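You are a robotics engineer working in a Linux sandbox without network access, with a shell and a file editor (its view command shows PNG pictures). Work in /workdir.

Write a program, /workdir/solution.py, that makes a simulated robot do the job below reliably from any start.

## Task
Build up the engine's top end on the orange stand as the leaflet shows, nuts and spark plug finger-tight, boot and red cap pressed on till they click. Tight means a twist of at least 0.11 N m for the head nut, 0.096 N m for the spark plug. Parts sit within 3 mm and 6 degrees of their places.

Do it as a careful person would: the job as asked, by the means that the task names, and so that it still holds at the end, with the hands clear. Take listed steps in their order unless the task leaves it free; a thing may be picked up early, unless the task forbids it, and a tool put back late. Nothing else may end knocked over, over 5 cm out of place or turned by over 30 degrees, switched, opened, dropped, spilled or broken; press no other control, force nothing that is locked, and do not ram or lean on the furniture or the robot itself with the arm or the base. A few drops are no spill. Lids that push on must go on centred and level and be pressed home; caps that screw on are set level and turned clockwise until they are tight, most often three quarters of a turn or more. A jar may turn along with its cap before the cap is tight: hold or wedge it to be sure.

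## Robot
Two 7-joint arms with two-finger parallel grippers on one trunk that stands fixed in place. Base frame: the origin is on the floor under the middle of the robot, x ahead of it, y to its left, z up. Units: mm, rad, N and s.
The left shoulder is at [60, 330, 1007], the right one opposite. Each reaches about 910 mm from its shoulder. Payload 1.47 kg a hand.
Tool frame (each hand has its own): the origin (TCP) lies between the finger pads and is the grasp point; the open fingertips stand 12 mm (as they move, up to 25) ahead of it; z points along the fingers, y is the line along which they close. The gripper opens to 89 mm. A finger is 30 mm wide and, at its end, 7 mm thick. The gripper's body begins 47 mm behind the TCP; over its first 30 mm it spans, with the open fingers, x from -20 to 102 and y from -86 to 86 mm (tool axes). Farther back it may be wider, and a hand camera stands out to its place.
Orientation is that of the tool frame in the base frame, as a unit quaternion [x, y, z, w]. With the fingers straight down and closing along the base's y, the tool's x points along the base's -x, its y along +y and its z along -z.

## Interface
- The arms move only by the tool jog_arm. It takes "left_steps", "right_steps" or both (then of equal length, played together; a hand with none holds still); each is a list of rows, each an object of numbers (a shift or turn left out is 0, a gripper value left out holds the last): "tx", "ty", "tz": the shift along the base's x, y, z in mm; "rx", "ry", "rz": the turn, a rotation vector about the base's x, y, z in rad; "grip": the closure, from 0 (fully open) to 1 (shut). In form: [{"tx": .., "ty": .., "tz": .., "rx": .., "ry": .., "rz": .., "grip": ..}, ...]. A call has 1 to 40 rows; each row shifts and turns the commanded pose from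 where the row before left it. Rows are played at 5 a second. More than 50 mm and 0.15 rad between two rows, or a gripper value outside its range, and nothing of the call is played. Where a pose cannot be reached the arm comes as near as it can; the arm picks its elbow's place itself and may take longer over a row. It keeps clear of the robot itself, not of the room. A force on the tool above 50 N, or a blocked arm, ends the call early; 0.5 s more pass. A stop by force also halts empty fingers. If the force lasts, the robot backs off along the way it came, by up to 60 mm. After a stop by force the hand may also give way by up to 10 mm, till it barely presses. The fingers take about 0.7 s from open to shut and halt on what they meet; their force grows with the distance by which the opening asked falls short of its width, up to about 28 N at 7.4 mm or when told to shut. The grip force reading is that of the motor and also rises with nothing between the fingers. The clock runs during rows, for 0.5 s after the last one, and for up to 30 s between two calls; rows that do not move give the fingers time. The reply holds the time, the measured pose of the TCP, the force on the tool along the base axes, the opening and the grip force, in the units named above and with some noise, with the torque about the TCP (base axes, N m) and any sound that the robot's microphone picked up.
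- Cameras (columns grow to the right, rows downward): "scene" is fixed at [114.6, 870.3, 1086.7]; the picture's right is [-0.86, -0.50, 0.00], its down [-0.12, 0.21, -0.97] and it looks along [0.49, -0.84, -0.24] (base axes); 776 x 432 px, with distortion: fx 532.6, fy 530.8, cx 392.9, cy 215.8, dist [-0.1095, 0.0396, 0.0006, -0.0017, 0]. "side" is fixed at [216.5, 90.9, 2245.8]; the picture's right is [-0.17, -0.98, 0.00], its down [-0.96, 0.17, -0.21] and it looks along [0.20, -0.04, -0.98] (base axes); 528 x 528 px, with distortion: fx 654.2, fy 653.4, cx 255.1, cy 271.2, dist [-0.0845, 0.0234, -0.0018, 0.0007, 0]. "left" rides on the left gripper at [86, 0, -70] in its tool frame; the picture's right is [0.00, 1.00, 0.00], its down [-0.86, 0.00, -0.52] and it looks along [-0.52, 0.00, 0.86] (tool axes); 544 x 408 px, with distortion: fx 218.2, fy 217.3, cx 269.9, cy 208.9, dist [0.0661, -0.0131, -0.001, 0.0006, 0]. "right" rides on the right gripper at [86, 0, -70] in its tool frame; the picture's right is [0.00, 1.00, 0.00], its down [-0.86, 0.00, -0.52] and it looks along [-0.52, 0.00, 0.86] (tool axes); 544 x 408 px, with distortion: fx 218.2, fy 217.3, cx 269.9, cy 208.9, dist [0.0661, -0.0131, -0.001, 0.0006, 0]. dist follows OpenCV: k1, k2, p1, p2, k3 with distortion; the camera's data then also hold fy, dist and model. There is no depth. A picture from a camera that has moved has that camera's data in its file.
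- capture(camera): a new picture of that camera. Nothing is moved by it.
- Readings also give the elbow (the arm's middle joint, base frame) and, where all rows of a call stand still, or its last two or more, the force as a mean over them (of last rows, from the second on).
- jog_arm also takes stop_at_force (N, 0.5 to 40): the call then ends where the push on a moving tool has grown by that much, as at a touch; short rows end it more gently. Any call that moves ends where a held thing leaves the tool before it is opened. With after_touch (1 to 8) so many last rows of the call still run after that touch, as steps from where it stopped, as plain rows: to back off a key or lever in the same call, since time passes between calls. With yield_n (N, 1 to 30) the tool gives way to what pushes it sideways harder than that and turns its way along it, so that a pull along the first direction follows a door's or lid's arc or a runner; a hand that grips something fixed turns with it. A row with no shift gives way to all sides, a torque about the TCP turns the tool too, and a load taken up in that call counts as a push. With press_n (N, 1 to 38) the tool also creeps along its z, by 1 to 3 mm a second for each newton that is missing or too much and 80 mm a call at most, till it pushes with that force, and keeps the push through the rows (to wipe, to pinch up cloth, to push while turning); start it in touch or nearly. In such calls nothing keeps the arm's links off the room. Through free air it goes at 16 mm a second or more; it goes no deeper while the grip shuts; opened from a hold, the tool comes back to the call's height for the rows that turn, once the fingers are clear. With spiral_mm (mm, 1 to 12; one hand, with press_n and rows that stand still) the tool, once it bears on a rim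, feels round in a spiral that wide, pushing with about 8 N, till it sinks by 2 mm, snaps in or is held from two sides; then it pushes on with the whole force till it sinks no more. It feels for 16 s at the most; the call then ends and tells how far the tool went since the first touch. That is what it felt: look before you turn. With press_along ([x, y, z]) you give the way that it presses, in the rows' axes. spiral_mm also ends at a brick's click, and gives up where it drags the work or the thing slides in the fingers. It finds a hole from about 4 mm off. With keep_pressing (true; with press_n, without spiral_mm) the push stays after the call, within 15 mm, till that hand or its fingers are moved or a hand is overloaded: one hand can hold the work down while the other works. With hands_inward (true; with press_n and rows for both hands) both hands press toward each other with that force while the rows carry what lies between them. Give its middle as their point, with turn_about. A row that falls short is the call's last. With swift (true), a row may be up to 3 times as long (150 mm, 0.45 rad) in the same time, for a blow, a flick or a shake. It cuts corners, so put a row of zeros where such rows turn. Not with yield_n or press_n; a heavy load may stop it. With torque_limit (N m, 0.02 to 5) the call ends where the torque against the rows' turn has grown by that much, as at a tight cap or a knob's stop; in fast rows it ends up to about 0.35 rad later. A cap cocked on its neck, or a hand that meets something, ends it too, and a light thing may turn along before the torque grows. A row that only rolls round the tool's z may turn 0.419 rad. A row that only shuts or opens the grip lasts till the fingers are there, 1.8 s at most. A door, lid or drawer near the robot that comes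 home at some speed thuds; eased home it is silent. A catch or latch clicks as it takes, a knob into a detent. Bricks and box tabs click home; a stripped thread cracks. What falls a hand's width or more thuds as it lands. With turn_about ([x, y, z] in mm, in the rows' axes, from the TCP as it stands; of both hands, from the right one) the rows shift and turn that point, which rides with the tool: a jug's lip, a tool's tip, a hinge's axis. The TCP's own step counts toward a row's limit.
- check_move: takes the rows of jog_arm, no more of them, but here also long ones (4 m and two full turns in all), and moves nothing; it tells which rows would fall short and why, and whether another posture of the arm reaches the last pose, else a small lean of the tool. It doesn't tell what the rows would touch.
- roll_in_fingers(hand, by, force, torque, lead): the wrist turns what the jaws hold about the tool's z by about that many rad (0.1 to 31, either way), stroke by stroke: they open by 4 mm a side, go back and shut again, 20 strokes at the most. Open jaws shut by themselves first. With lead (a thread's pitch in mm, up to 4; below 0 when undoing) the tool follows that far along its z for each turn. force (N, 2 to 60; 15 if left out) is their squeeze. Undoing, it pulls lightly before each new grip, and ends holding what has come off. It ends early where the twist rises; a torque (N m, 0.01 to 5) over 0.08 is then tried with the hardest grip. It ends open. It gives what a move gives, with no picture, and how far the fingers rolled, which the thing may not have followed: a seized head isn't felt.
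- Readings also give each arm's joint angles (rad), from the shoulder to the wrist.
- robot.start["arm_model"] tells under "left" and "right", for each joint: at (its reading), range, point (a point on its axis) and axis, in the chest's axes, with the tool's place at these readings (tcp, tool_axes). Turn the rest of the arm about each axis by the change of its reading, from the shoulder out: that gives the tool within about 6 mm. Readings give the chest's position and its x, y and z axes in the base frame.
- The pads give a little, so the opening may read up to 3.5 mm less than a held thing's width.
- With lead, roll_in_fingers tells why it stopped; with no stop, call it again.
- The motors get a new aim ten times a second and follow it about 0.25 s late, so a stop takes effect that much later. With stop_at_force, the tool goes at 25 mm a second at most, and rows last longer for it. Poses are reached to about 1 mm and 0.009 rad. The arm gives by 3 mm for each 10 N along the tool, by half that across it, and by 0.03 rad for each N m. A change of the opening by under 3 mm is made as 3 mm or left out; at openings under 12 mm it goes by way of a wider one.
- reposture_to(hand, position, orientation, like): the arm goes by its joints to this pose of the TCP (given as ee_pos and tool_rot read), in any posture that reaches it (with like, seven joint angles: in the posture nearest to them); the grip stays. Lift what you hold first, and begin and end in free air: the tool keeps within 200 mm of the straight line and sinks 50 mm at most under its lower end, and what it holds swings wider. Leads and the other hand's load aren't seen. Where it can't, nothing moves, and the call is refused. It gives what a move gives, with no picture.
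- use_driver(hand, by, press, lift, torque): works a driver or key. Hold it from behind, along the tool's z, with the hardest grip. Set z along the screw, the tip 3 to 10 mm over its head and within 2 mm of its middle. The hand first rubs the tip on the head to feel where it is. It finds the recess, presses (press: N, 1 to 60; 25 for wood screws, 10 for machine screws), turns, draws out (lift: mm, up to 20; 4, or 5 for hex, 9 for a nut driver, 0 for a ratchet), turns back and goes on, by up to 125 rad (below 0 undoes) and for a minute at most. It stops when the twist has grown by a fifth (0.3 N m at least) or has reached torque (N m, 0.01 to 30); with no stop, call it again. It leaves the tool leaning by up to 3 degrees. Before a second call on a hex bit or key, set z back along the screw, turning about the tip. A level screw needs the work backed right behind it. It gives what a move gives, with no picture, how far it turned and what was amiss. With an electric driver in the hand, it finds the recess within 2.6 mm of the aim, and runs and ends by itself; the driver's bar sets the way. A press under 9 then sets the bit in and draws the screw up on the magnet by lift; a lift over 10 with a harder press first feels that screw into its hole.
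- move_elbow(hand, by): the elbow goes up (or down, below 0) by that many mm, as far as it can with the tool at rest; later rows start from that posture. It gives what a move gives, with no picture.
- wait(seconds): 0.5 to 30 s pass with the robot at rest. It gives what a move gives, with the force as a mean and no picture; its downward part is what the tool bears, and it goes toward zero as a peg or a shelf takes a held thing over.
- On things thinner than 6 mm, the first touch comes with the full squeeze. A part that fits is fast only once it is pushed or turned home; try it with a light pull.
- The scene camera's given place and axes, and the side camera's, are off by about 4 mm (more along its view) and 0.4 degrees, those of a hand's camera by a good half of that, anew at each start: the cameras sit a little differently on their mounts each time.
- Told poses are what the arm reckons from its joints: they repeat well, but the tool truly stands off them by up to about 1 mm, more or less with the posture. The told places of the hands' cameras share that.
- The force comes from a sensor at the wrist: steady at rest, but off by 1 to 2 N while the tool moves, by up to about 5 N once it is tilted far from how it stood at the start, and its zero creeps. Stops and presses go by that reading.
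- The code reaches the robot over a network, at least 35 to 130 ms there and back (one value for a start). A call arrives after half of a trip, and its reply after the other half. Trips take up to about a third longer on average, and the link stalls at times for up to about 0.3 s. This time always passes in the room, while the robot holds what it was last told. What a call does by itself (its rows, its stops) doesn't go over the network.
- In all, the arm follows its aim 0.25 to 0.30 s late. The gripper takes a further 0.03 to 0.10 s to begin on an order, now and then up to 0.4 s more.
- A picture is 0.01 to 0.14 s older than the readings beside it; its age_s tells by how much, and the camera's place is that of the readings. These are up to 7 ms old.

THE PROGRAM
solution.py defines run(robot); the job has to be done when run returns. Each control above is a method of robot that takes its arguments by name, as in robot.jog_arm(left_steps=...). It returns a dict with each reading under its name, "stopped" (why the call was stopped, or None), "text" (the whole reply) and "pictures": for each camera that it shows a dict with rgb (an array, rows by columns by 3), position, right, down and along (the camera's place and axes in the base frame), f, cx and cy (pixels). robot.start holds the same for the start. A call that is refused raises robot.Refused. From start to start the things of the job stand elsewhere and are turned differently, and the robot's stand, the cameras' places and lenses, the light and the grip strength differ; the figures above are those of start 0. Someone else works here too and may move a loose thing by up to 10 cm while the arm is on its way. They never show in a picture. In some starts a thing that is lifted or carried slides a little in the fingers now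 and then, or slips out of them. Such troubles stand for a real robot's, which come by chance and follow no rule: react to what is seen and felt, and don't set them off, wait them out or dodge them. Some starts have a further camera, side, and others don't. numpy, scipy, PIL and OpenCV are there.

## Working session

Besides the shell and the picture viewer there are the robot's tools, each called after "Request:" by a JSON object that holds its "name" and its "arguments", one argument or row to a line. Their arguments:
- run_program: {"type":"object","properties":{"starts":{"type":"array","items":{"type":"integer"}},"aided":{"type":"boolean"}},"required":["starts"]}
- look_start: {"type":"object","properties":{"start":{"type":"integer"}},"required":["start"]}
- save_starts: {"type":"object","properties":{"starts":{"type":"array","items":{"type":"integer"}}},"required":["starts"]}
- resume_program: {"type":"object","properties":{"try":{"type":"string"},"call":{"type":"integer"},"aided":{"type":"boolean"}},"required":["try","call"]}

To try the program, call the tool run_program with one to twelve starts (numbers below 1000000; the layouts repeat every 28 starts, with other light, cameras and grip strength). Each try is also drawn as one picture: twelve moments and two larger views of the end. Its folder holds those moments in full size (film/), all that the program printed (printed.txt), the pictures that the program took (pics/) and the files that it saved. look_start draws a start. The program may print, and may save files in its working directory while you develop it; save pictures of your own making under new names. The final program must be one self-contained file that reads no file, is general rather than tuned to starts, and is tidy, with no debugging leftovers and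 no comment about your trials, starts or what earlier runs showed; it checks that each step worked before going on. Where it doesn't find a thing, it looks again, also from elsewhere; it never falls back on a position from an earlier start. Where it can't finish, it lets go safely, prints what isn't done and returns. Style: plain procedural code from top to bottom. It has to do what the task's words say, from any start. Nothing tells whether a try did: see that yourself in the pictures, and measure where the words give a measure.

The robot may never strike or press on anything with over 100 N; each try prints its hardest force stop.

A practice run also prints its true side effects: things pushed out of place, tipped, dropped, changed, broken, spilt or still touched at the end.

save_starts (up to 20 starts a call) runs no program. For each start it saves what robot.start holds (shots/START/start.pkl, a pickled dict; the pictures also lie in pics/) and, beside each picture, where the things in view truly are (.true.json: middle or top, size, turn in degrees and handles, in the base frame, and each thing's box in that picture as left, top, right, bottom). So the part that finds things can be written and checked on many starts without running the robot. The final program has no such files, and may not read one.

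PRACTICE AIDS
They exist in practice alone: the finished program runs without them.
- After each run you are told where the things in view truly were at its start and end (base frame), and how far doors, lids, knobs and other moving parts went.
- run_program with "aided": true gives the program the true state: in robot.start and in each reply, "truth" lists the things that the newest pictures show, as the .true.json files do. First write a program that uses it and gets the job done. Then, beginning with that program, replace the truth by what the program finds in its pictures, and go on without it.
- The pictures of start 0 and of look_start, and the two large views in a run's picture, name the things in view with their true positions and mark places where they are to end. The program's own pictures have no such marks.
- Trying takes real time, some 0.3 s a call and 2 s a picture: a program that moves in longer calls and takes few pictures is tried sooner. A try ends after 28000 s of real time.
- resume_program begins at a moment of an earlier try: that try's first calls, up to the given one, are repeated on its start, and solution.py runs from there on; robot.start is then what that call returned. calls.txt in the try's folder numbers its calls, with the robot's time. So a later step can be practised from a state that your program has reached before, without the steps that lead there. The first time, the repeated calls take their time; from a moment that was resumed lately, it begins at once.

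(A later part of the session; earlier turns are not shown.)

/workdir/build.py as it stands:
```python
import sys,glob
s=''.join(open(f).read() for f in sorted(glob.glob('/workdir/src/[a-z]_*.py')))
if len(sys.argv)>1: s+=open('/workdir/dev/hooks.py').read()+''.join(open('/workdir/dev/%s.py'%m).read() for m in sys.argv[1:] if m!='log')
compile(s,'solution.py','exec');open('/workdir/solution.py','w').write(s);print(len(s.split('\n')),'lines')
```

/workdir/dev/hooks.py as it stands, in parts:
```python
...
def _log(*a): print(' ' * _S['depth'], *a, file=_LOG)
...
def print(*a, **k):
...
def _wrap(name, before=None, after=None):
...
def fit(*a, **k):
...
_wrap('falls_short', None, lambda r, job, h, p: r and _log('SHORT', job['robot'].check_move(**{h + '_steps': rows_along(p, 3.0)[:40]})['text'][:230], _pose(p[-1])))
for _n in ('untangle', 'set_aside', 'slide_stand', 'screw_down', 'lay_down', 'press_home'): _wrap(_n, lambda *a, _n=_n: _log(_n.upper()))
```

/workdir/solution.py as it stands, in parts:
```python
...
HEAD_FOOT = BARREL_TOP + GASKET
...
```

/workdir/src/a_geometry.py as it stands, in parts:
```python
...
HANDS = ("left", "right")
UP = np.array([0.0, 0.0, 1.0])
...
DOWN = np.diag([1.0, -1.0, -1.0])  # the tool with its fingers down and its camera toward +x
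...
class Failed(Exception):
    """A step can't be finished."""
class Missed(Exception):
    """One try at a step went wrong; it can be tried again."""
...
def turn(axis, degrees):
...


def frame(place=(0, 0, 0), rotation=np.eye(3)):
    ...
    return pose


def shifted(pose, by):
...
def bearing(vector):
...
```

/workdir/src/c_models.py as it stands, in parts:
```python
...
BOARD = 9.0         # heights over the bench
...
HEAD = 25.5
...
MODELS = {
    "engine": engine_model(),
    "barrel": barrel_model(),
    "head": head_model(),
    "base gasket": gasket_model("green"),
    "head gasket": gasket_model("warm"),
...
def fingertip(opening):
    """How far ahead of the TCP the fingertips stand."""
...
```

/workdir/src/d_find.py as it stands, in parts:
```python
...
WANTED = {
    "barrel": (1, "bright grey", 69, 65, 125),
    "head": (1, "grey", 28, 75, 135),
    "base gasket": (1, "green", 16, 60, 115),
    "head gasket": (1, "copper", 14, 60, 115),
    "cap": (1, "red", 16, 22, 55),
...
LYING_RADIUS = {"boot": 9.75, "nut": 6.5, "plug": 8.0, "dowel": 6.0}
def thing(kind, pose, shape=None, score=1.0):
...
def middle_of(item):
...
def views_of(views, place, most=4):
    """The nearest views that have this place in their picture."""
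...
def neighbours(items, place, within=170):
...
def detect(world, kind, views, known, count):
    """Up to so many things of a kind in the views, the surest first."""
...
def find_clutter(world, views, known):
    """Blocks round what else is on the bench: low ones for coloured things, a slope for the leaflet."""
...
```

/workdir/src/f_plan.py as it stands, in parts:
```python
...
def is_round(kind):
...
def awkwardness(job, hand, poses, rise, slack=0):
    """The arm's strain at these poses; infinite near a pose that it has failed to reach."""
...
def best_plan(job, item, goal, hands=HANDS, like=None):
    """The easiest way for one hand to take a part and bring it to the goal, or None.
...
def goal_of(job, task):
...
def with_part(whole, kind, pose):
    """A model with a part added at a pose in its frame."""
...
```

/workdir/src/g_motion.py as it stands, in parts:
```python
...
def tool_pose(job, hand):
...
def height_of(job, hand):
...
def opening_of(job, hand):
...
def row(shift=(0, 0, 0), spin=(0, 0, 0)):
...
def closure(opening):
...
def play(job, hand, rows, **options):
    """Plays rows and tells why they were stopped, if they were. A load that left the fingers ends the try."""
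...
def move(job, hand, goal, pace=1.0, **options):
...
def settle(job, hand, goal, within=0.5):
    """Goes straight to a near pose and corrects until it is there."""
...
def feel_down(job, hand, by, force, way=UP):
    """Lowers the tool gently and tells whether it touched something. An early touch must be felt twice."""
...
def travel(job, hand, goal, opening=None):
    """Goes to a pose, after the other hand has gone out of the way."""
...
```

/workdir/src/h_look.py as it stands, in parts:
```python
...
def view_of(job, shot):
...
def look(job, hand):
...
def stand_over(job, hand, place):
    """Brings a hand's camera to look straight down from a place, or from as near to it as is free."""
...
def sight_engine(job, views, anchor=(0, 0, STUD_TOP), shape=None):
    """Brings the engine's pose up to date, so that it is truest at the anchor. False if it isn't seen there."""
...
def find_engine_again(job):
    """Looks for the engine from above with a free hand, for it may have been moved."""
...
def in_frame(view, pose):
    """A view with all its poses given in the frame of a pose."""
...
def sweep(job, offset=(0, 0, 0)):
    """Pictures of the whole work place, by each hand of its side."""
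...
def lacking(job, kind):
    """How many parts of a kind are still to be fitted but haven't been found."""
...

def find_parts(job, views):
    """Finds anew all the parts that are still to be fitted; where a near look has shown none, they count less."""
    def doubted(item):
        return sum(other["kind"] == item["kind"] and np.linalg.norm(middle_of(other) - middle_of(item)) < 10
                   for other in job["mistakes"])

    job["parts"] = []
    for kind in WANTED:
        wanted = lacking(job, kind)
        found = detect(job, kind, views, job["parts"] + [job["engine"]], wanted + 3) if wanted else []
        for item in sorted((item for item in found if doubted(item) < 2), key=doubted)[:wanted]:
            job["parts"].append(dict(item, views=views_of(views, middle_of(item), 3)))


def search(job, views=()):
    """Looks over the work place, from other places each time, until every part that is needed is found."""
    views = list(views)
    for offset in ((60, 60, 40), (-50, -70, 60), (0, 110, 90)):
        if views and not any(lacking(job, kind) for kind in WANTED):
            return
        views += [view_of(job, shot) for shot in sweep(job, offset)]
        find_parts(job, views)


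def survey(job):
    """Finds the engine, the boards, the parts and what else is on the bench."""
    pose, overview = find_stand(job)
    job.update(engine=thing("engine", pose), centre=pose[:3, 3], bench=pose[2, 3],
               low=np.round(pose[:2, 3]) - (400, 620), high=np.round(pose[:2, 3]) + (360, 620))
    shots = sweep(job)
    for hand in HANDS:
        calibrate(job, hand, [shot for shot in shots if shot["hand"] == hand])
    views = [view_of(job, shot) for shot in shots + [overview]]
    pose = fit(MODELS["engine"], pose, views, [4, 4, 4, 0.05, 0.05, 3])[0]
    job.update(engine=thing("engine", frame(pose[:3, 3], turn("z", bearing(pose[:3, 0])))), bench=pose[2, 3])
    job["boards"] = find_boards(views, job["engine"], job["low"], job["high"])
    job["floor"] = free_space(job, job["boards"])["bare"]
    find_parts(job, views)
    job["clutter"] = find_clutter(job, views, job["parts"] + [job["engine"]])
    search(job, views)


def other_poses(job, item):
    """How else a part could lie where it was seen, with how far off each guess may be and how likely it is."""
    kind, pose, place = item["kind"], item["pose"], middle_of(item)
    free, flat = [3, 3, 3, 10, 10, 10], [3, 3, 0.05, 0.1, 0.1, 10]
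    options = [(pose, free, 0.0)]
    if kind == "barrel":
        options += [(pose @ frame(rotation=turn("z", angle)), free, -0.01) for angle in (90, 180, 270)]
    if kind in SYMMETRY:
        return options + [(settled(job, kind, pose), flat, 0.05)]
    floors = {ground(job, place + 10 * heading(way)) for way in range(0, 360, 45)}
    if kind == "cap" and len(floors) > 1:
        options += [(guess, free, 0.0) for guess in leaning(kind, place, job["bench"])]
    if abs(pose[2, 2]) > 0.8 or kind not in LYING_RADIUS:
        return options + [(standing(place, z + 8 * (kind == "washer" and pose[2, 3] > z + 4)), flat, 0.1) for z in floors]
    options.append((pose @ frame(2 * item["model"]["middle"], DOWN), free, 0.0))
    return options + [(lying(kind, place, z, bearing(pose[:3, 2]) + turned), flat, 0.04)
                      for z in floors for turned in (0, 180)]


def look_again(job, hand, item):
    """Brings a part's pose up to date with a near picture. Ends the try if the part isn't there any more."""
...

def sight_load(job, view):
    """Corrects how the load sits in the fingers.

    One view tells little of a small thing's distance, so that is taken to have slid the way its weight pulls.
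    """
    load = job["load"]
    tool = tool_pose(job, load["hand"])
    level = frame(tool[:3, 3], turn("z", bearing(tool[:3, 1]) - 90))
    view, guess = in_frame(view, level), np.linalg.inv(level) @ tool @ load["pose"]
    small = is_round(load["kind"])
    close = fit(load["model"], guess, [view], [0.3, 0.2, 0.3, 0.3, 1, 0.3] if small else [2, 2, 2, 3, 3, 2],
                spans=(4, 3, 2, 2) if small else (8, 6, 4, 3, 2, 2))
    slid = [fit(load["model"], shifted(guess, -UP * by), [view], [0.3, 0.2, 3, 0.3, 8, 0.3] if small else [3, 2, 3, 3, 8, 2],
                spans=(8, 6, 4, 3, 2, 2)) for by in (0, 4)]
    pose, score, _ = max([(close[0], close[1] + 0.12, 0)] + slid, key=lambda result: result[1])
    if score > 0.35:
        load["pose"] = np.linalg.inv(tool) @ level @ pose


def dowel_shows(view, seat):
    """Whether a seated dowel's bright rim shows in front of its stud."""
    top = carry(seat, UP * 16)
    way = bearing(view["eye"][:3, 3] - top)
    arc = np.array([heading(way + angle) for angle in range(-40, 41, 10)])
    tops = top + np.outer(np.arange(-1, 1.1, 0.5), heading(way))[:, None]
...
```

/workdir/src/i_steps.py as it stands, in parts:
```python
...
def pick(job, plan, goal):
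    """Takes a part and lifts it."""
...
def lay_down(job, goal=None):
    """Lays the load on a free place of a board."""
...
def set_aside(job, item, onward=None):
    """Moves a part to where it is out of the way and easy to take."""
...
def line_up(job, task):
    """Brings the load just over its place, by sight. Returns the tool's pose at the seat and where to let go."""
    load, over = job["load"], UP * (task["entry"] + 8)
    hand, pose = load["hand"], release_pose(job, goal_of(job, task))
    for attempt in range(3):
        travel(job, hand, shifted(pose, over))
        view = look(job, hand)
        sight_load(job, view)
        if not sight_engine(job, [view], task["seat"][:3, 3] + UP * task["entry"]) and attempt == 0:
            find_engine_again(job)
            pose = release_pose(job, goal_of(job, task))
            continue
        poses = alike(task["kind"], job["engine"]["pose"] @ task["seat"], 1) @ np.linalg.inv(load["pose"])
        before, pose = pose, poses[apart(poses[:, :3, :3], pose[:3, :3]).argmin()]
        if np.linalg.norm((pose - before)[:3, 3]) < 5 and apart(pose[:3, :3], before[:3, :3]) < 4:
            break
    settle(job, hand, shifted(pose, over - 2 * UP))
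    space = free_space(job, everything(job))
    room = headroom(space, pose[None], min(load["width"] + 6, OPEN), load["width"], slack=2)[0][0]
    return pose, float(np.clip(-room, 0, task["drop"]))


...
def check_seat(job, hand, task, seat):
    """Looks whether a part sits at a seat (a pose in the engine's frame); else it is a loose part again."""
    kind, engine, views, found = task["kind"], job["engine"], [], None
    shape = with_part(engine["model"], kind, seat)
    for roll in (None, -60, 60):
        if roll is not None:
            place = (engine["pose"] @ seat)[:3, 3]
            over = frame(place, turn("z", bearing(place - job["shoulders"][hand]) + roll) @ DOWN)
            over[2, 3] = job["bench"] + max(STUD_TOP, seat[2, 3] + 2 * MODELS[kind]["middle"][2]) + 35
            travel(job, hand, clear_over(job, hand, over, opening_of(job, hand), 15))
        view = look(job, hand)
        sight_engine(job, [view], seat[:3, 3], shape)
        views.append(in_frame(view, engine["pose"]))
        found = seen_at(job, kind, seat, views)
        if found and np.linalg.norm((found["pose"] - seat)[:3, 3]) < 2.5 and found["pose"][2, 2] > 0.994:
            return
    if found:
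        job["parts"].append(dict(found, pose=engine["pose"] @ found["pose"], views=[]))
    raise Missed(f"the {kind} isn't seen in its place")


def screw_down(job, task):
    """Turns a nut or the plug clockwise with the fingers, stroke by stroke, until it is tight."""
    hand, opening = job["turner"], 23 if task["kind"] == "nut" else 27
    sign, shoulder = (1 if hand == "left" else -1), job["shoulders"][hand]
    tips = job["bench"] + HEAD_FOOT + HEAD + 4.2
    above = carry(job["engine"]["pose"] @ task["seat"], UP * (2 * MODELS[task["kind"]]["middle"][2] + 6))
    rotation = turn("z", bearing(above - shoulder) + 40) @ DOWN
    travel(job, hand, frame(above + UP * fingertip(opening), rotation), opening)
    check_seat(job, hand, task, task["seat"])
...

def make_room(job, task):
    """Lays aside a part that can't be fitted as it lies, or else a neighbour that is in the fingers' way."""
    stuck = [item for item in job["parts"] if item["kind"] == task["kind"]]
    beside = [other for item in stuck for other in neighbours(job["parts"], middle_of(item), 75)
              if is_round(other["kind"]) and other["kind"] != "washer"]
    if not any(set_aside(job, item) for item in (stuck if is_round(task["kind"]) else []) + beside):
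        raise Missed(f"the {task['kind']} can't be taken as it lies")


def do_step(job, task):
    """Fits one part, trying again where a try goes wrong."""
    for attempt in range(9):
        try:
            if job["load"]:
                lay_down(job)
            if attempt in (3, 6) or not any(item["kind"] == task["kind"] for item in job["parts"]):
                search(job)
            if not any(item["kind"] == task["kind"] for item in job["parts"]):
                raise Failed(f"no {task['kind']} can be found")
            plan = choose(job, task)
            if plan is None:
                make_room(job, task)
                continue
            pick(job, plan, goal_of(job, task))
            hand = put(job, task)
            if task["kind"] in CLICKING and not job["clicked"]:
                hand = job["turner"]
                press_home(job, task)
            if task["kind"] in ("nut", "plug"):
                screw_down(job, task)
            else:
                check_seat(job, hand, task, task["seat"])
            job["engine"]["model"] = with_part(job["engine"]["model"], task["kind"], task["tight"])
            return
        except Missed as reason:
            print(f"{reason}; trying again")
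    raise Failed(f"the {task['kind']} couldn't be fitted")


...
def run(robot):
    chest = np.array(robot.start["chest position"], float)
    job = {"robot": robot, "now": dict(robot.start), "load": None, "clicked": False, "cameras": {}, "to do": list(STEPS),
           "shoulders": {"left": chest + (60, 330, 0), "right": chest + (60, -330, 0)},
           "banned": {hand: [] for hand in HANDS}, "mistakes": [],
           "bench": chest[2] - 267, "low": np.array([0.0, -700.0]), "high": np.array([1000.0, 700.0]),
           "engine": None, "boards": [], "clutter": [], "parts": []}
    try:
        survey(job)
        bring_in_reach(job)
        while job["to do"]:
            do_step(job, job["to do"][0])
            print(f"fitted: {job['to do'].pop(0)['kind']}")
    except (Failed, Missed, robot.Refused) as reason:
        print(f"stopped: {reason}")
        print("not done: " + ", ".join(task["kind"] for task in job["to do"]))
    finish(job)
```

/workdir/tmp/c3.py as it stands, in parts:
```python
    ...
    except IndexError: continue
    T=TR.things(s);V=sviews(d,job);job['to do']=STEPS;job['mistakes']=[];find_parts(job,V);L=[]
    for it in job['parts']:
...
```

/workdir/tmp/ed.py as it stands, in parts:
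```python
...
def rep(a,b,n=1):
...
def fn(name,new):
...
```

View /workdir/tmp/a.png

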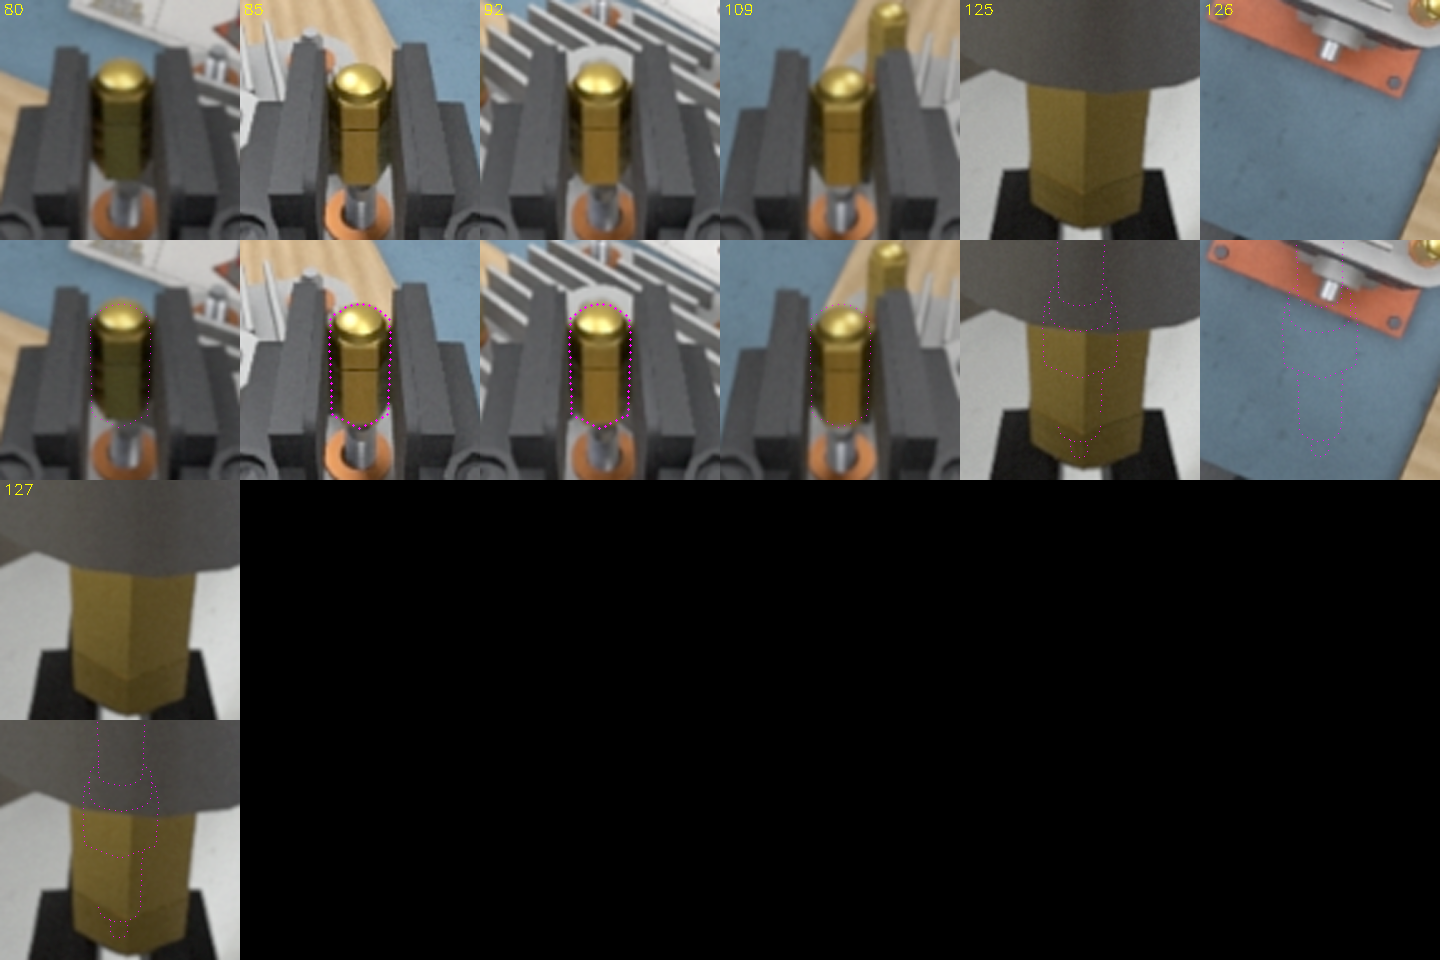

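```bash
cd /workdir/tmp; export OMP_NUM_THREADS=1; cat > e8.py <<'E'
from ed import *
fn('sight_load','''
def sight_load(job, view):
    """Corrects how the load sits in the fingers.

    One view tells little of a small thing's distance, so that is taken to have slid the way its weight pulls.
    """
    load = job["load"]
    shape, tool = load["model"], tool_pose(job, load["hand"])
    level = frame(tool[:3, 3], turn("z", bearing(tool[:3, 1]) - 90))
    view, guess = in_frame(view, level), np.linalg.inv(level) @ tool @ load["pose"]
    if is_round(load["kind"]):
        firm, slid, spans = [0.3, 0.2, 0.3, 0.3, 1, 0.3], [0.3, 0.2, 3, 0.3, 8, 0.3], (4, 3, 2, 2)
    else:
        firm, slid, spans = [2, 2, 2, 3, 3, 2], [3, 2, 3, 3, 8, 2], (8, 6, 4, 3, 2, 2)
    if load["kind"] == "washer":
        slid[4] = 1.5
    options = [(fit(shape, guess, [view], firm, spans=spans), 0.12)]
    options += [(fit(shape, shifted(guess, -UP * by), [view], slid, spans=(8, 6, 4, 3, 2, 2)), 0.0) for by in (0, 4)]
    if load["kind"] in ("nut", "plug", "boot"):
        options.append((fit(shape, end_for_end(shape, guess), [view], slid, spans=spans), -0.15))
    (pose, score, _), bonus = max(options, key=lambda option: option[0][1] + option[1])
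    if score + max(bonus, 0) > 0.35:
        load["pose"] = np.linalg.inv(tool) @ level @ pose
''')
rep('''def other_poses(job, item):''','''def end_for_end(shape, pose):
    return pose @ frame(2 * shape["middle"], DOWN)


def other_poses(job, item):''')
rep('''(pose @ frame(2 * item["model"]["middle"], DOWN), free, 0.0)''','''(end_for_end(item["model"], pose), free, 0.0)''')
rep('''        sight_load(job, view)
''','''        sight_load(job, view)
        if (pose @ load["pose"])[2, 2] < 0 and task["kind"] != "dowel":
            raise Missed(f"the {task['kind']} is upside down")
''')
fn('find_parts','''
def find_parts(job, views):
    """Finds anew all the parts that are still to be fitted. What near looks have shown at a place counts more."""
    def beside(item, others, within):
        return [other for other in others
                if other["kind"] == item["kind"] and np.linalg.norm(middle_of(other) - middle_of(item)) < within]

    def doubts(item):
        return len(beside(item, job["mistakes"], 10))

    confirmed, job["parts"] = [item for item in job["parts"] if item.get("confirmed")], []
    for kind in WANTED:
        wanted = lacking(job, kind)
        found = detect(job, kind, views, job["parts"] + [job["engine"]], wanted + 3) if wanted else []
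        for item in sorted((item for item in found if doubts(item) < 2), key=doubts)[:wanted]:
            same = [other for other in beside(item, confirmed, 5) if abs(other["pose"][:3, 2] @ item["pose"][:3, 2]) > 0.95]
            job["parts"].append(same[0] if same and kind in LYING_RADIUS else
                                dict(item, views=views_of(views, middle_of(item), 3)))
''')
fn('search','''
def search(job, views=()):
    """Looks over the work place, from other places each time, until every part that is needed is found."""
    views = list(views)
    for _ in job["offsets"]:
        if views and not any(lacking(job, kind) for kind in WANTED):
            return
        job["offsets"] = np.roll(job["offsets"], -1, axis=0)
        views += [view_of(job, shot) for shot in sweep(job, job["offsets"][-1])]
        find_parts(job, views)


def feel_board(job):
    """How much higher a board is than it was seen, by touch."""
    poses = [(hand, frame(place + UP * (fingertip(20) + 12), turn("z", bearing(place - shoulder)) @ DOWN))
             for place in free_places(job, everything(job), 30, 30) for hand, shoulder in job["shoulders"].items()]
    if not poses:
        return 0.0
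    hand, pose = min(poses, key=lambda option: awkwardness(job, option[0], option[1][None], 30)[0] + option[1][1, 3] / 1000)
    travel(job, hand, pose, 20)
    touched = feel_down(job, hand, 19, 4)
    error = height_of(job, hand) - fingertip(opening_of(job, hand)) - job["bench"] - BOARD
    move(job, hand, shifted(pose, 20 * UP), 0.5)
    return error if touched and abs(error) < 5 else 0.0
''')
rep('''    job["clutter"] = find_clutter(job, views, job["parts"] + [job["engine"]])
    search(job, views)
''','''    job["clutter"] = find_clutter(job, views, job["parts"] + [job["engine"]])
    error = feel_board(job)
    for item in everything(job):
        item["pose"] = shifted(item["pose"], UP * error)
    job.update(bench=job["bench"] + error, floor=job["floor"] + error)
    views = [in_frame(view, frame(-UP * error)) for view in views]
    find_parts(job, views)
    search(job, views)
''')
rep('''           "banned": {hand: [] for hand in HANDS}, "mistakes": [],
''','''           "banned": {hand: [] for hand in HANDS}, "mistakes": [],
           "offsets": np.array([(60, 60, 40), (-50, -70, 60), (0, 110, 90)]),
''')
fn('make_room','''
def make_room(job, task):
    """Does something about parts that can't be fitted as they lie. False if there is nothing to be done.

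    It lays one of them aside, or else looks at one from near, or else lays a neighbour aside.
    """
    stuck = [item for item in job["parts"] if item["kind"] == task["kind"]]
    if any(set_aside(job, item, goal_of(job, task)) for item in stuck):
        return True
    for item in stuck:
        if not item.get("reviewed"):
            item["reviewed"] = True
            hand = min(HANDS, key=lambda hand: np.linalg.norm(job["shoulders"][hand] - middle_of(item)))
            stand_over(job, hand, middle_of(item) + (-25, 0, 150))
            look_again(job, hand, item)
            return True
    return any(set_aside(job, other) for item in stuck for other in neighbours(job["parts"], middle_of(item), 75)
               if other["kind"] not in (item["kind"], "washer"))
''')
rep('''    for attempt in range(9):
''','''    for attempt in range(15):
''')
rep('''attempt in (3, 6) or''','''attempt in (6, 11) or''')
rep('''                make_room(job, task)
                continue
''','''                if not make_room(job, task):
                    search(job)
                continue
''')
fn('screw_down','''
def stroke(job, hand, opening):
    """Takes a new grip and turns clockwise. Returns the angle (rad) and the twist (N m); None if nothing is there."""
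    back = 2.65 - (1 if hand == "left" else -1) * job["now"][hand + "_joint angles"][6]
    count = int(abs(back) // 0.415) + 1
    play(job, hand, [closure(opening)] + [row(spin=UP * back / count)] * count + [row(), closure(0)])
    if opening_of(job, hand) < 9:
        return None
    start, twists = job["now"][hand + "_joint angles"][6], [0.0]
    if play(job, hand, [row(spin=UP * -0.415)] * 13, torque_limit=0.12):
        for count in (3, 1, 1, 1, 1):
            play(job, hand, [row(spin=UP * -0.05)] * count)
            twists.append(job["now"][hand + "_moment"][2])
            if twists[-1] > 0.18:
                break
    return abs(job["now"][hand + "_joint angles"][6] - start), max(twists)


def screw_down(job, task):
    """Turns a nut or the plug clockwise with the fingers, stroke by stroke, until it is tight."""
    kind, hand, engine = task["kind"], job["turner"], job["engine"]
    opening, tips = 23 if kind == "nut" else 27, job["bench"] + HEAD_FOOT + HEAD + 4.2
    top = task["seat"] @ frame(UP * (2 * MODELS[kind]["middle"][2] + 6 + fingertip(opening)))
    rotation = turn("z", bearing((engine["pose"] @ top)[:3, 3] - job["shoulders"][hand]) + 40) @ DOWN
    for _ in range(3):
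        hover = frame((engine["pose"] @ top)[:3, 3], rotation)
        travel(job, hand, hover, opening)
        if not sight_engine(job, [look(job, hand)], task["seat"][:3, 3], with_part(engine["model"], kind, task["seat"])):
            find_engine_again(job)
        elif np.linalg.norm((engine["pose"] @ top - hover)[:3, 3]) < 6:
            break
    hover = frame((engine["pose"] @ top)[:3, 3], rotation)
    settle(job, hand, hover)
    feel_down(job, hand, height_of(job, hand) - fingertip(opening) - tips, 4)
    turned, twisted = 0.0, 0.0
    while turned < 65 and twisted < 0.14 and height_of(job, hand) < tips + fingertip(opening) + 5:
        result = stroke(job, hand, opening)
        if result is None:
            break
        turned, twisted = turned + max(result[0], 2), result[1]
    count = int((hover[2, 3] - tips - 20) // 10) + 1
    play(job, hand, [closure(opening), row()] + [row(10 * UP)] * count)
    if twisted < 0.14:
        check_seat(job, hand, task, task["seat"])
        job["parts"].append(dict(thing(kind, engine["pose"] @ task["seat"]), views=[]))
        raise Missed(f"the {kind} doesn't take the thread")
    if turned < 25:
        check_seat(job, hand, task, task["tight"])
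''')
rep('''        if found and np.linalg.norm((found["pose"] - seat)[:3, 3]) < 2.5 and found["pose"][2, 2] > 0.994:
            return
''','''        if found and np.linalg.norm((found["pose"] - seat)[:3, 3]) < 2.5 and found["pose"][2, 2] > 0.994:
            return
        if found and kind == "washer" and np.linalg.norm((found["pose"] - seat)[:2, 3]) < 3:
            return  # it is round its stud, and the nut takes it down
''')
rep("""for _n in ('untangle',""","""_wrap('feel_board', None, lambda r, job: _log('board error %.1f' % r, job['bench']))
_wrap('stroke', None, lambda r, *a: _log('stroke', r and np.array(r) * [1, 100]))
for _n in ('untangle', 'make_room',""")
E
python e8.py; cd ..; cat > dev/t_flush.py <<'E'
def bring_in_reach(job):
    for kind in ('washer', 'base gasket', 'head gasket'):
        item = next(i for i in job['parts'] if i['kind'] == kind)
        for k in range(4 if kind == 'washer' else 3):
            try:
                places = free_places(job, everything(job, item), 55 if 'gask' in kind else 15, 45)
                goal = {"targets": np.array([frame(p, turn('z', a)) for p in places for a in range(0, 360, 30)]), "entry": 30, "drop": 4.0, "drop cost": 0.3}
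                plan = best_plan(job, item, goal)
                if not plan: print('no plan', kind); break
                pick(job, plan, goal); w = job['load']['width']; lay_down(job, goal)
                item = job['parts'][-1]; print('moved', kind, w)
            except Missed as e: print(kind, e)
    raise Failed('test')
def finish(job): pass
E
python build.py t_flush
```

```text
2038 lines
```

Request:
{"name": "run_program", "arguments": {
  "starts": [9,24,22,13],
  "aided": true
}}

```text
start 9: the program crashed; ended at 121 s after 78 calls; force stops 0; side effects: none; picture: runs/021_start9/film.png
truly, at the start (base frame, mm): crankcase middle [651.0, 125.0, 823.0], turned 87.0 degrees; base gasket middle [586.0, 420.0, 755.0], turned 175.0 degrees; cylinder barrel middle [641.0, 283.0, 779.0], turned -24.0 degrees; hollow dowel middle [526.0, 335.0, 757.0], turned -83.0 degrees; hollow dowel middle [450.0, 330.0, 757.0], turned 179.0 degrees; hollow dowel middle [580.0, 518.0, 757.0], turned -43.0 degrees; hollow dowel middle [553.0, 267.0, 757.0], turned 141.0 degrees; head gasket middle [646.0, -247.0, 754.0], turned 113.0 degrees; cylinder head middle [592.0, -77.0, 762.0], turned -92.0 degrees; copper washer middle [486.0, -44.0, 758.0], turned -92.0 degrees; copper washer middle [484.0, -104.0, 758.0], turned -92.0 degrees; copper washer middle [482.0, -164.0, 758.0], turned -92.0 degrees; copper washer middle [480.0, -224.0, 758.0], turned -92.0 degrees; head nut middle [425.0, 140.0, 746.0], turned 162.0 degrees; head nut middle [570.0, -177.0, 755.0], turned -100.0 degrees; head nut middle [415.0, -61.0, 755.0], turned -35.0 degrees
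truly, at the end (base frame, mm): crankcase middle [651.0, 125.0, 823.0], turned 87.0 degrees; base gasket middle [586.0, 420.0, 755.0], turned 175.0 degrees; cylinder barrel middle [641.0, 283.0, 779.0], turned -24.0 degrees; hollow dowel middle [526.0, 335.0, 757.0], turned -83.0 degrees; hollow dowel middle [450.0, 330.0, 757.0], turned 179.0 degrees; hollow dowel middle [580.0, 518.0, 757.0], turned -43.0 degrees; hollow dowel middle [553.0, 267.0, 757.0], turned 141.0 degrees; head gasket middle [646.0, -247.0, 754.0], turned 113.0 degrees; cylinder head middle [592.0, -77.0, 762.0], turned -92.0 degrees; copper washer middle [446.0, -193.0, 750.0], turned 146.0 degrees; copper washer middle [484.0, -104.0, 758.0], turned -92.0 degrees; copper washer middle [482.0, -164.0, 758.0], turned -92.0 degrees; copper washer middle [480.0, -224.0, 758.0], turned -92.0 degrees; head nut middle [425.0, 140.0, 746.0], turned 162.0 degrees; head nut middle [570.0, -177.0, 755.0], turned -100.0 degrees; head nut middle [415.0, -61.0, 755.0], turned -35.0 degrees
moved washer 17.0
moved washer 17.0
washer the washer can't be taken as it lies
no plan washer
Traceback (most recent call last):
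  File "solution.py", line 1949, in run
    bring_in_reach(job)
    ~~~~~~~~~~~~~~^^^^^
  File "solution.py", line 2031, in bring_in_reach
    plan = best_plan(job, item, goal)
  File "solution.py", line 2000, in g
    try: r = f(*a, **k)
             ~^^^^^^^^^
  File "solution.py", line 1018, in best_plan
    whole, chosen, release, _ = best_release(job, space, hand, holds, widths[some], cost[some], goal)
                                ~~~~~~~~~~~~^^^^^^^^^^^^^^^^^^^^^^^^^^^^^^^^^^^^^^^^^^^^^^^^^^^^^^^^^
  File "solution.py", line 980, in best_release
    poses = (goal["targets"] @ holds[:, None]).reshape(-1, 4, 4)
             ~~~~~~~~~~~~~~~~^~~~~~~~~~~~~~~~
ValueError: matmul: Input operand 1 has a mismatch in its core dimension 0, with gufunc signature (n?,k),(k,m?)->(n?,m?) (size 4 is different from 0)

start 24: the program crashed; ended at 142 s after 94 calls; force stops 0; side effects: none; picture: runs/021_start24/film.png
truly, at the start (base frame, mm): crankcase middle [505.0, 40.0, 823.0], turned 92.0 degrees; base gasket middle [606.0, 376.0, 758.0], turned -54.0 degrees; cylinder barrel middle [657.0, 192.0, 779.0], turned 11.0 degrees; hollow dowel middle [381.0, 210.0, 746.0], turned -92.0 degrees; hollow dowel middle [483.0, 337.0, 757.0], turned 84.0 degrees; hollow dowel middle [471.0, 424.0, 757.0], turned 100.0 degrees; hollow dowel middle [400.0, 320.0, 757.0], turned -122.0 degrees; head gasket middle [607.0, -270.0, 758.0], turned 173.0 degrees; cylinder head middle [612.0, -162.0, 762.0], turned -90.0 degrees; copper washer middle [505.0, -132.0, 758.0], turned -90.0 degrees; copper washer middle [505.0, -192.0, 758.0], turned -90.0 degrees; copper washer middle [505.0, -252.0, 758.0], turned -90.0 degrees; copper washer middle [505.0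, -312.0, 758.0], turned -90.0 degrees; head nut middle [389.0, 8.0, 746.0], turned 177.0 degrees; head nut middle [663.0, -370.0, 755.0], turned 176.0 degrees; head nut middle [413.0, -313.0, 755.0], turned 129.0 degrees
truly, at the end (base frame, mm): crankcase middle [505.0, 40.0, 823.0], turned 92.0 degrees; base gasket middle [606.0, 376.0, 758.0], turned -54.0 degrees; cylinder barrel middle [657.0, 192.0, 779.0], turned 11.0 degrees; hollow dowel middle [381.0, 210.0, 746.0], turned -92.0 degrees; hollow dowel middle [483.0, 337.0, 757.0], turned 84.0 degrees; hollow dowel middle [471.0, 424.0, 757.0], turned 100.0 degrees; hollow dowel middle [400.0, 320.0, 757.0], turned -122.0 degrees; head gasket middle [607.0, -270.0, 758.0], turned 173.0 degrees; cylinder head middle [612.0, -162.0, 762.0], turned -90.0 degrees; copper washer middle [505.0, -132.0, 758.0], turned -90.0 degrees; copper washer middle [505.0, -192.0, 758.0], turned -90.0 degrees; copper washer middle [505.0, -252.0, 758.0], turned -90.0 degrees; copper washer middle [469.0, -282.0, 750.0], turned -162.0 degrees; head nut middle [389.0, 8.0, 746.0], turned 177.0 degrees; head nut middle [663.0, -370.0, 755.0], turned 176.0 degrees; head nut middle [413.0, -313.0, 755.0], turned 129.0 degrees
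moved washer 17.0
washer the washer slipped out of the fingers
moved washer 17.0
moved washer 17.0
Traceback (most recent call last):
  File "solution.py", line 1949, in run
    bring_in_reach(job)
    ~~~~~~~~~~~~~~^^^^^
  File "solution.py", line 2031, in bring_in_reach
    plan = best_plan(job, item, goal)
  File "solution.py", line 2000, in g
    try: r = f(*a, **k)
             ~^^^^^^^^^
  File "solution.py", line 1018, in best_plan
    whole, chosen, release, _ = best_release(job, space, hand, holds, widths[some], cost[some], goal)
                                ~~~~~~~~~~~~^^^^^^^^^^^^^^^^^^^^^^^^^^^^^^^^^^^^^^^^^^^^^^^^^^^^^^^^^
  File "solution.py", line 980, in best_release
    poses = (goal["targets"] @ holds[:, None]).reshape(-1, 4, 4)
             ~~~~~~~~~~~~~~~~^~~~~~~~~~~~~~~~
ValueError: matmul: Input operand 1 has a mismatch in its core dimension 0, with gufunc signature (n?,k),(k,m?)->(n?,m?) (size 4 is different from 0)

start 22: the program crashed; ended at 141 s after 97 calls; force stops 0; side effects: none; picture: runs/021_start22/film.png
truly, at the start (base frame, mm): crankcase middle [681.0, 185.0, 823.0], turned -83.0 degrees; base gasket middle [652.0, 587.0, 751.0], turned -100.0 degrees; cylinder barrel middle [712.0, 383.0, 779.0], turned -173.0 degrees; hollow dowel middle [573.0, 502.0, 757.0], turned 56.0 degrees; hollow dowel middle [541.0, 506.0, 757.0], turned 42.0 degrees; hollow dowel middle [531.0, 455.0, 757.0], turned -75.0 degrees; hollow dowel middle [580.0, 569.0, 757.0], turned 105.0 degrees; head gasket middle [683.0, -197.0, 755.0], turned -89.0 degrees; cylinder head middle [695.0, -31.0, 762.0], turned -154.0 degrees; copper washer middle [611.0, 6.0, 758.0], turned -92.0 degrees; copper washer middle [609.0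, -54.0, 758.0], turned -92.0 degrees; copper washer middle [607.0, -114.0, 758.0], turned -92.0 degrees; copper washer middle [605.0, -174.0, 758.0], turned -92.0 degrees; head nut middle [523.0, 126.0, 746.0], turned -86.0 degrees; head nut middle [571.0, -11.0, 755.0], turned -144.0 degrees; head nut middle [534.0, -49.0, 756.0], turned -23.0 degrees
truly, at the end (base frame, mm): crankcase middle [681.0, 185.0, 823.0], turned -83.0 degrees; base gasket middle [652.0, 587.0, 751.0], turned -100.0 degrees; cylinder barrel middle [712.0, 383.0, 779.0], turned -173.0 degrees; hollow dowel middle [573.0, 502.0, 757.0], turned 56.0 degrees; hollow dowel middle [541.0, 506.0, 757.0], turned 42.0 degrees; hollow dowel middle [531.0, 455.0, 757.0], turned -75.0 degrees; hollow dowel middle [580.0, 569.0, 757.0], turned 105.0 degrees; head gasket middle [683.0, -197.0, 755.0], turned -89.0 degrees; cylinder head middle [695.0, -31.0, 762.0], turned -154.0 degrees; copper washer middle [611.0, 6.0, 758.0], turned -92.0 degrees; copper washer middle [626.0, 490.0, 750.0], turned 5.0 degrees; copper washer middle [607.0, -114.0, 758.0], turned -92.0 degrees; copper washer middle [605.0, -174.0, 758.0], turned -92.0 degrees; head nut middle [523.0, 126.0, 746.0], turned -86.0 degrees; head nut middle [571.0, -11.0, 755.0], turned -144.0 degrees; head nut middle [534.0, -49.0, 756.0], turned -23.0 degrees
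moved washer 17.0
washer the fingers didn't get hold of the washer
washer the washer slipped out of the fingers
washer the fingers didn't get hold of the washer
Traceback (most recent call last):
  File "solution.py", line 1949, in run
    bring_in_reach(job)
    ~~~~~~~~~~~~~~^^^^^
  File "solution.py", line 2031, in bring_in_reach
    plan = best_plan(job, item, goal)
  File "solution.py", line 2000, in g
    try: r = f(*a, **k)
             ~^^^^^^^^^
  File "solution.py", line 1018, in best_plan
    whole, chosen, release, _ = best_release(job, space, hand, holds, widths[some], cost[some], goal)
                                ~~~~~~~~~~~~^^^^^^^^^^^^^^^^^^^^^^^^^^^^^^^^^^^^^^^^^^^^^^^^^^^^^^^^^
  File "solution.py", line 980, in best_release
    poses = (goal["targets"] @ holds[:, None]).reshape(-1, 4, 4)
             ~~~~~~~~~~~~~~~~^~~~~~~~~~~~~~~~
ValueError: matmul: Input operand 1 has a mismatch in its core dimension 0, with gufunc signature (n?,k),(k,m?)->(n?,m?) (size 4 is different from 0)

start 13: the program crashed; ended at 140 s after 93 calls; force stops 0; side effects: none; picture: runs/021_start13/film.png
truly, at the start (base frame, mm): crankcase middle [592.0, 34.0, 823.0], turned -87.0 degrees; base gasket middle [593.0, 393.0, 755.0], turned -107.0 degrees; cylinder barrel middle [613.0, 198.0, 779.0], turned -37.0 degrees; hollow dowel middle [460.0, 222.0, 757.0], turned -21.0 degrees; hollow dowel middle [609.0, 300.0, 757.0], turned -156.0 degrees; hollow dowel middle [521.0, 226.0, 757.0], turned -72.0 degrees; hollow dowel middle [514.0, 150.0, 757.0], turned -37.0 degrees; head gasket middle [650.0, -308.0, 758.0], turned -19.0 degrees; cylinder head middle [601.0, -194.0, 762.0], turned 3.0 degrees; copper washer middle [493.0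, -140.0, 758.0], turned -86.0 degrees; copper washer middle [498.0, -200.0, 758.0], turned -86.0 degrees; copper washer middle [503.0, -260.0, 758.0], turned -86.0 degrees; copper washer middle [507.0, -320.0, 758.0], turned -86.0 degrees; head nut middle [515.0, -70.0, 746.0], turned 63.0 degrees; head nut middle [371.0, -256.0, 746.0], turned 9.0 degrees; head nut middle [421.0, -226.0, 755.0], turned 21.0 degrees
truly, at the end (base frame, mm): crankcase middle [592.0, 34.0, 823.0], turned -87.0 degrees; base gasket middle [593.0, 393.0, 755.0], turned -107.0 degrees; cylinder barrel middle [613.0, 198.0, 779.0], turned -37.0 degrees; hollow dowel middle [460.0, 222.0, 757.0], turned -21.0 degrees; hollow dowel middle [609.0, 300.0, 757.0], turned -156.0 degrees; hollow dowel middle [521.0, 226.0, 757.0], turned -72.0 degrees; hollow dowel middle [514.0, 150.0, 757.0], turned -37.0 degrees; head gasket middle [650.0, -308.0, 758.0], turned -19.0 degrees; cylinder head middle [601.0, -194.0, 762.0], turned 3.0 degrees; copper washer middle [470.0, -292.0, 750.0], turned -144.0 degrees; copper washer middle [498.0, -200.0, 758.0], turned -86.0 degrees; copper washer middle [503.0, -260.0, 758.0], turned -86.0 degrees; copper washer middle [507.0, -320.0, 758.0], turned -86.0 degrees; head nut middle [515.0, -70.0, 746.0], turned 63.0 degrees; head nut middle [371.0, -256.0, 746.0], turned 9.0 degrees; head nut middle [421.0, -226.0, 755.0], turned 21.0 degrees
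moved washer 17.0
washer the washer slipped out of the fingers
moved washer 17.0
moved washer 17.0
Traceback (most recent call last):
  File "solution.py", line 1949, in run
    bring_in_reach(job)
    ~~~~~~~~~~~~~~^^^^^
  File "solution.py", line 2031, in bring_in_reach
    plan = best_plan(job, item, goal)
  File "solution.py", line 2000, in g
    try: r = f(*a, **k)
             ~^^^^^^^^^
  File "solution.py", line 1018, in best_plan
    whole, chosen, release, _ = best_release(job, space, hand, holds, widths[some], cost[some], goal)
                                ~~~~~~~~~~~~^^^^^^^^^^^^^^^^^^^^^^^^^^^^^^^^^^^^^^^^^^^^^^^^^^^^^^^^^
  File "solution.py", line 980, in best_release
    poses = (goal["targets"] @ holds[:, None]).reshape(-1, 4, 4)
             ~~~~~~~~~~~~~~~~^~~~~~~~~~~~~~~~
ValueError: matmul: Input operand 1 has a mismatch in its core dimension 0, with gufunc signature (n?,k),(k,m?)->(n?,m?) (size 4 is different from 0)
```

```bash
cd /workdir; for s in 9 24 22 13; do echo == $s; grep 'board error' runs/021_start$s/log.txt; awk '/again washer/{a=$0} /plan washer/{p=$0} /FORCE|op (1[0-9]|[0-9])\./{if($0~/ln[0-9]+ /&&$0~/\[ *[0-9.]+ +-?[0-9.]+ +7[67][0-9]/)print} /##/{print a; print p; print}' runs/021_start$s/log.txt | sed -E 's/ J \[[^]]*\]//; s/ +/ /g; s/stopped in row ([0-9]+) \((left|right) hand\)/@\1/; s/Mz [-0-9.]+//' | cut -c1-130 | tail -n +3 | grep -v 'not done'; done | head -120
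```

```text
== 9
  board error 1.2 739.3647922129583
 .90 l j7 [ 446.9 -194.2 774.2] ln0 tw83 F [-0.2, 0.1, 0.3]  op 16.9 @7: FORCE
 again washer 0.85 [486.2 -44.1 758.5] az-1.8 tilt0.0 d [-0.1 -0.3 -0. ] T[486. -44. 758.] y-92 t0
 plan washer left c2.3 [486.2 -44.1 780. ] op31 w17
## moved washer 17.0
 .101 l j7 [ 448. -193.9 773.8] ln0 tw89 F [-0.5, 0.0, 0.5]  op 31.0 @7: FORCE
 .103 l j3 [ 448.1 -194.3 774.1] ln0 tw88 F [-1.8, 2.5, 5.3]  op 16.9 
 .113 l j7 [ 445.5 -193.7 774.1] ln0 tw-96 F [-0.5, -0.2, 0.6]  op 16.9 @7: FORCE
 again washer 0.77 [ 447.3 -194.1 750.5] az5.0 tilt0.0 d [ 0.3 0. -0. ] T[ 447. -194. 750.] y-29 t0
 plan washer left c4.3 [ 447.3 -194.1 774.6] op31 w17
## moved washer 17.0
 again washer 0.84 [ 447.9 -192.2 748.2] az2.6 tilt5.9 d [ 1.1 0.5 -2.3] T[ 446. -193. 750.] y146 t0
 plan washer None
## washer the washer can't be taken as it lies
 again washer 0.84 [ 447.9 -192.2 748.2] az2.6 tilt5.9 d [ 1.1 0.5 -2.3] T[ 446. -193. 750.] y146 t0
## no plan washer
## no plan washer
== 24
  board error 0.9 739.2394703724785
 .80 r j1 [ 504.7 -312.2 779.1] ln0 tw-0 F [0.4, -0.2, 0.0]  op 16.7 
 .88 r j7 [ 469.9 -281.2 774.2] ln0 tw-97 F [-0.1, 0.1, 1.4]  op 16.7 @7: FORCE
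 again washer 0.88 [ 504.6 -311.8 758.2] az2.5 tilt0.0 d [-0. -0.3 0. ] T[ 505. -312. 758.] y-90 t0
 plan washer right c2.2 [ 504.6 -311.8 779.6] op31 w17
## moved washer 17.0
 .100 r j7 [ 468.5 -281.9 773.6] ln0 tw-101 F [-0.1, -0.1, 0.8]  op 30.8 @7: FORCE
 .102 r j3 [ 468.9 -282.5 774.7] ln0 tw-101 F [-2.9, -0.6, 9.1]  op 16.4 
 again washer 0.76 [ 468.5 -281.7 750.1] az-4.3 tilt0.0 d [0.1 0. 0. ] T[ 469. -282. 750.] y177 t0
 plan washer right c4.2 [ 468.5 -281.7 774.1] op31 w17
## washer the washer slipped out of the fingers
 .113 r j7 [ 468.7 -281. 773.8] ln0 tw-108 F [0.2, 0.0, 1.1]  op 30.4 @7: FORCE
 .115 r j3 [ 469.7 -281.6 774.2] ln0 tw-108 F [-1.3, 0.2, 8.6]  op 16.7 
 .121 r j7 [ 468.6 -281.8 774.2] ln0 tw-97 F [0.4, -0.3, 0.1]  op 16.7 @7: FORCE
 again washer 0.78 [ 468.6 -281.4 750.1] az-11.3 tilt0.0 d [0.2 0.1 0. ] T[ 469. -282. 750.] y177 t0
 plan washer right c4.2 [ 468.6 -281.4 774.1] op31 w17
## moved washer 17.0
 .132 r j7 [ 467.9 -281.7 773.6] ln0 tw-91 F [0.1, 0.0, 0.9]  op 30.8 @7: FORCE
 .134 r j3 [ 469.1 -282. 774. ] ln0 tw-91 F [-1.1, 0.1, 8.7]  op 16.7 
 .140 r j7 [ 468.4 -282.4 774. ] ln0 tw-82 F [0.1, -0.5, 0.4]  op 16.7 @7: FORCE
 again washer 0.77 [ 468. -281.8 750.2] az-8.8 tilt0.0 d [-0.1 0.6 0. ] T[ 469. -282. 750.] y-171 t0
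 plan washer right c4.2 [ 468. -281.8 774.1] op31 w17
## moved washer 17.0
== 22
  board error 2.5 737.235332514758
 .94 l j1 [610. -52.6 779.7] ln0 tw-13 F [-0.3, 0.1, -0.2]  op 16.8 
 .102 l j7 [624.1 493.3 773.2] ln0 tw29 F [0.0, 0.0, 0.3]  op 16.8 @7: FORCE
 again washer 0.88 [610.1 -52.8 757.8] az-2.8 tilt0.0 d [ 0.2 -0. 0. ] T[609. -54. 758.] y-92 t0
 plan washer left c2.2 [610.1 -52.8 779.2] op31 w17
## moved washer 17.0
 .113 l j7 [623.8 492.7 773.2] ln0 tw28 F [-0.3, 0.1, 0.5]  op 30.7 @7: FORCE
 .115 l j3 [625.6 492.8 775.2] ln0 tw28 F [0.2, -0.7, 6.9]  op 12.5 
 again washer 0.76 [623.4 493. 749.7] az-0.7 tilt0.0 d [-0.2 0.6 -0. ] T[624. 491. 750.] y2 t0
 plan washer left c4.2 [623.4 493. 773.7] op31 w17
## washer the fingers didn't get hold of the washer
 .126 l j7 [625.1 491.6 772.8] ln0 tw32 F [-0.4, 0.0, 0.3]  op 30.7 @7: FORCE
 .128 l j3 [625.8 491.9 773.4] ln0 tw32 F [-0.4, 0.1, 5.5]  op 16.8 
 again washer 0.75 [624.5 492.1 749.7] az2.9 tilt0.0 d [-0.1 0.5 -0. ] T[625. 490. 750.] y5 t0
 plan washer left c4.2 [624.5 492.1 773.7] op31 w17
## washer the washer slipped out of the fingers
 .138 l j7 [625. 491.7 773.1] ln0 tw35 F [-0.4, 0.4, 0.4]  op 30.7 @7: FORCE
 .139 l j3 [626.5 491.5 775. ] ln0 tw35 F [0.1, -1.4, 7.2]  op 11.9 
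 again washer 0.74 [624.8 492.2 749.7] az5.8 tilt0.0 d [ 0.1 0.7 -0. ] T[625. 490. 750.] y5 t0
 plan washer left c4.2 [624.8 492.2 773.7] op31 w17
## washer the fingers didn't get hold of the washer
== 13
  board error -0.3 740.6218970432219
 .90 r j7 [ 470.1 -292.4 774.4] ln0 tw-95 F [-0.4, 0.0, -0.4]  op 16.8 @7: FORCE
 again washer 0.94 [ 493.5 -140.1 758.4] az2.0 tilt0.0 d [-0.4 0.3 0. ] T[ 493. -140. 758.] y-86 t0
 plan washer right c1.9 [ 493.5 -140.1 779.8] op31 w17
## moved washer 17.0
 .101 r j7 [ 470. -293.2 774.2] ln0 tw-94 F [-0.7, -0.4, 0.2]  op 30.8 @7: FORCE
 .102 r j3 [ 469.6 -292.9 774.5] ln0 tw-94 F [-4.3, -2.1, 9.1]  op 16.3 
 again washer 0.81 [ 469.8 -292.4 750.3] az0.9 tilt0.0 d [0.2 0.1 0. ] T[ 470. -293. 750.] y-148 t0
 plan washer right c3.3 [ 469.8 -292.4 773.3] op31 w17
## washer the washer slipped out of the fingers
 .113 r j7 [ 470. -292.9 773.8] ln0 tw-87 F [-0.8, -0.5, 0.2]  op 31.3 @7: FORCE
 .114 r j3 [ 470.3 -293.2 774.1] ln0 tw-87 F [-2.1, -0.6, 7.0]  op 16.8 
 .120 r j7 [ 470.6 -292.2 774.3] ln0 tw-80 F [-0.8, 0.0, -0.5]  op 16.8 @7: FORCE
 again washer 0.86 [ 469.8 -292.8 750.3] az-6.3 tilt0.0 d [-0.5 -0.5 0. ] T[ 470. -293. 750.] y-148 t0
 plan washer right c3.3 [ 469.8 -292.8 773.3] op31 w17
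## moved washer 17.0
 .131 r j7 [ 469.9 -291.1 774.2] ln0 tw-78 F [-1.1, -0.1, 0.4]  op 30.4 @7: FORCE
 .133 r j3 [ 470.6 -291.4 774.4] ln0 tw-78 F [-1.8, 0.9, 6.5]  op 16.8 
 .138 r j7 [ 470.4 -292. 774.3] ln0 tw-80 F [-0.2, -0.2, -0.4]  op 16.8 @7: FORCE
 again washer 0.85 [ 469.8 -291.6 750.3] az2.3 tilt0.0 d [-0. -0.3 0. ] T[ 470. -292. 750.] y-141 t0
 plan washer right c3.3 [ 469.8 -291.6 773.3] op31 w17
## moved washer 17.0
```

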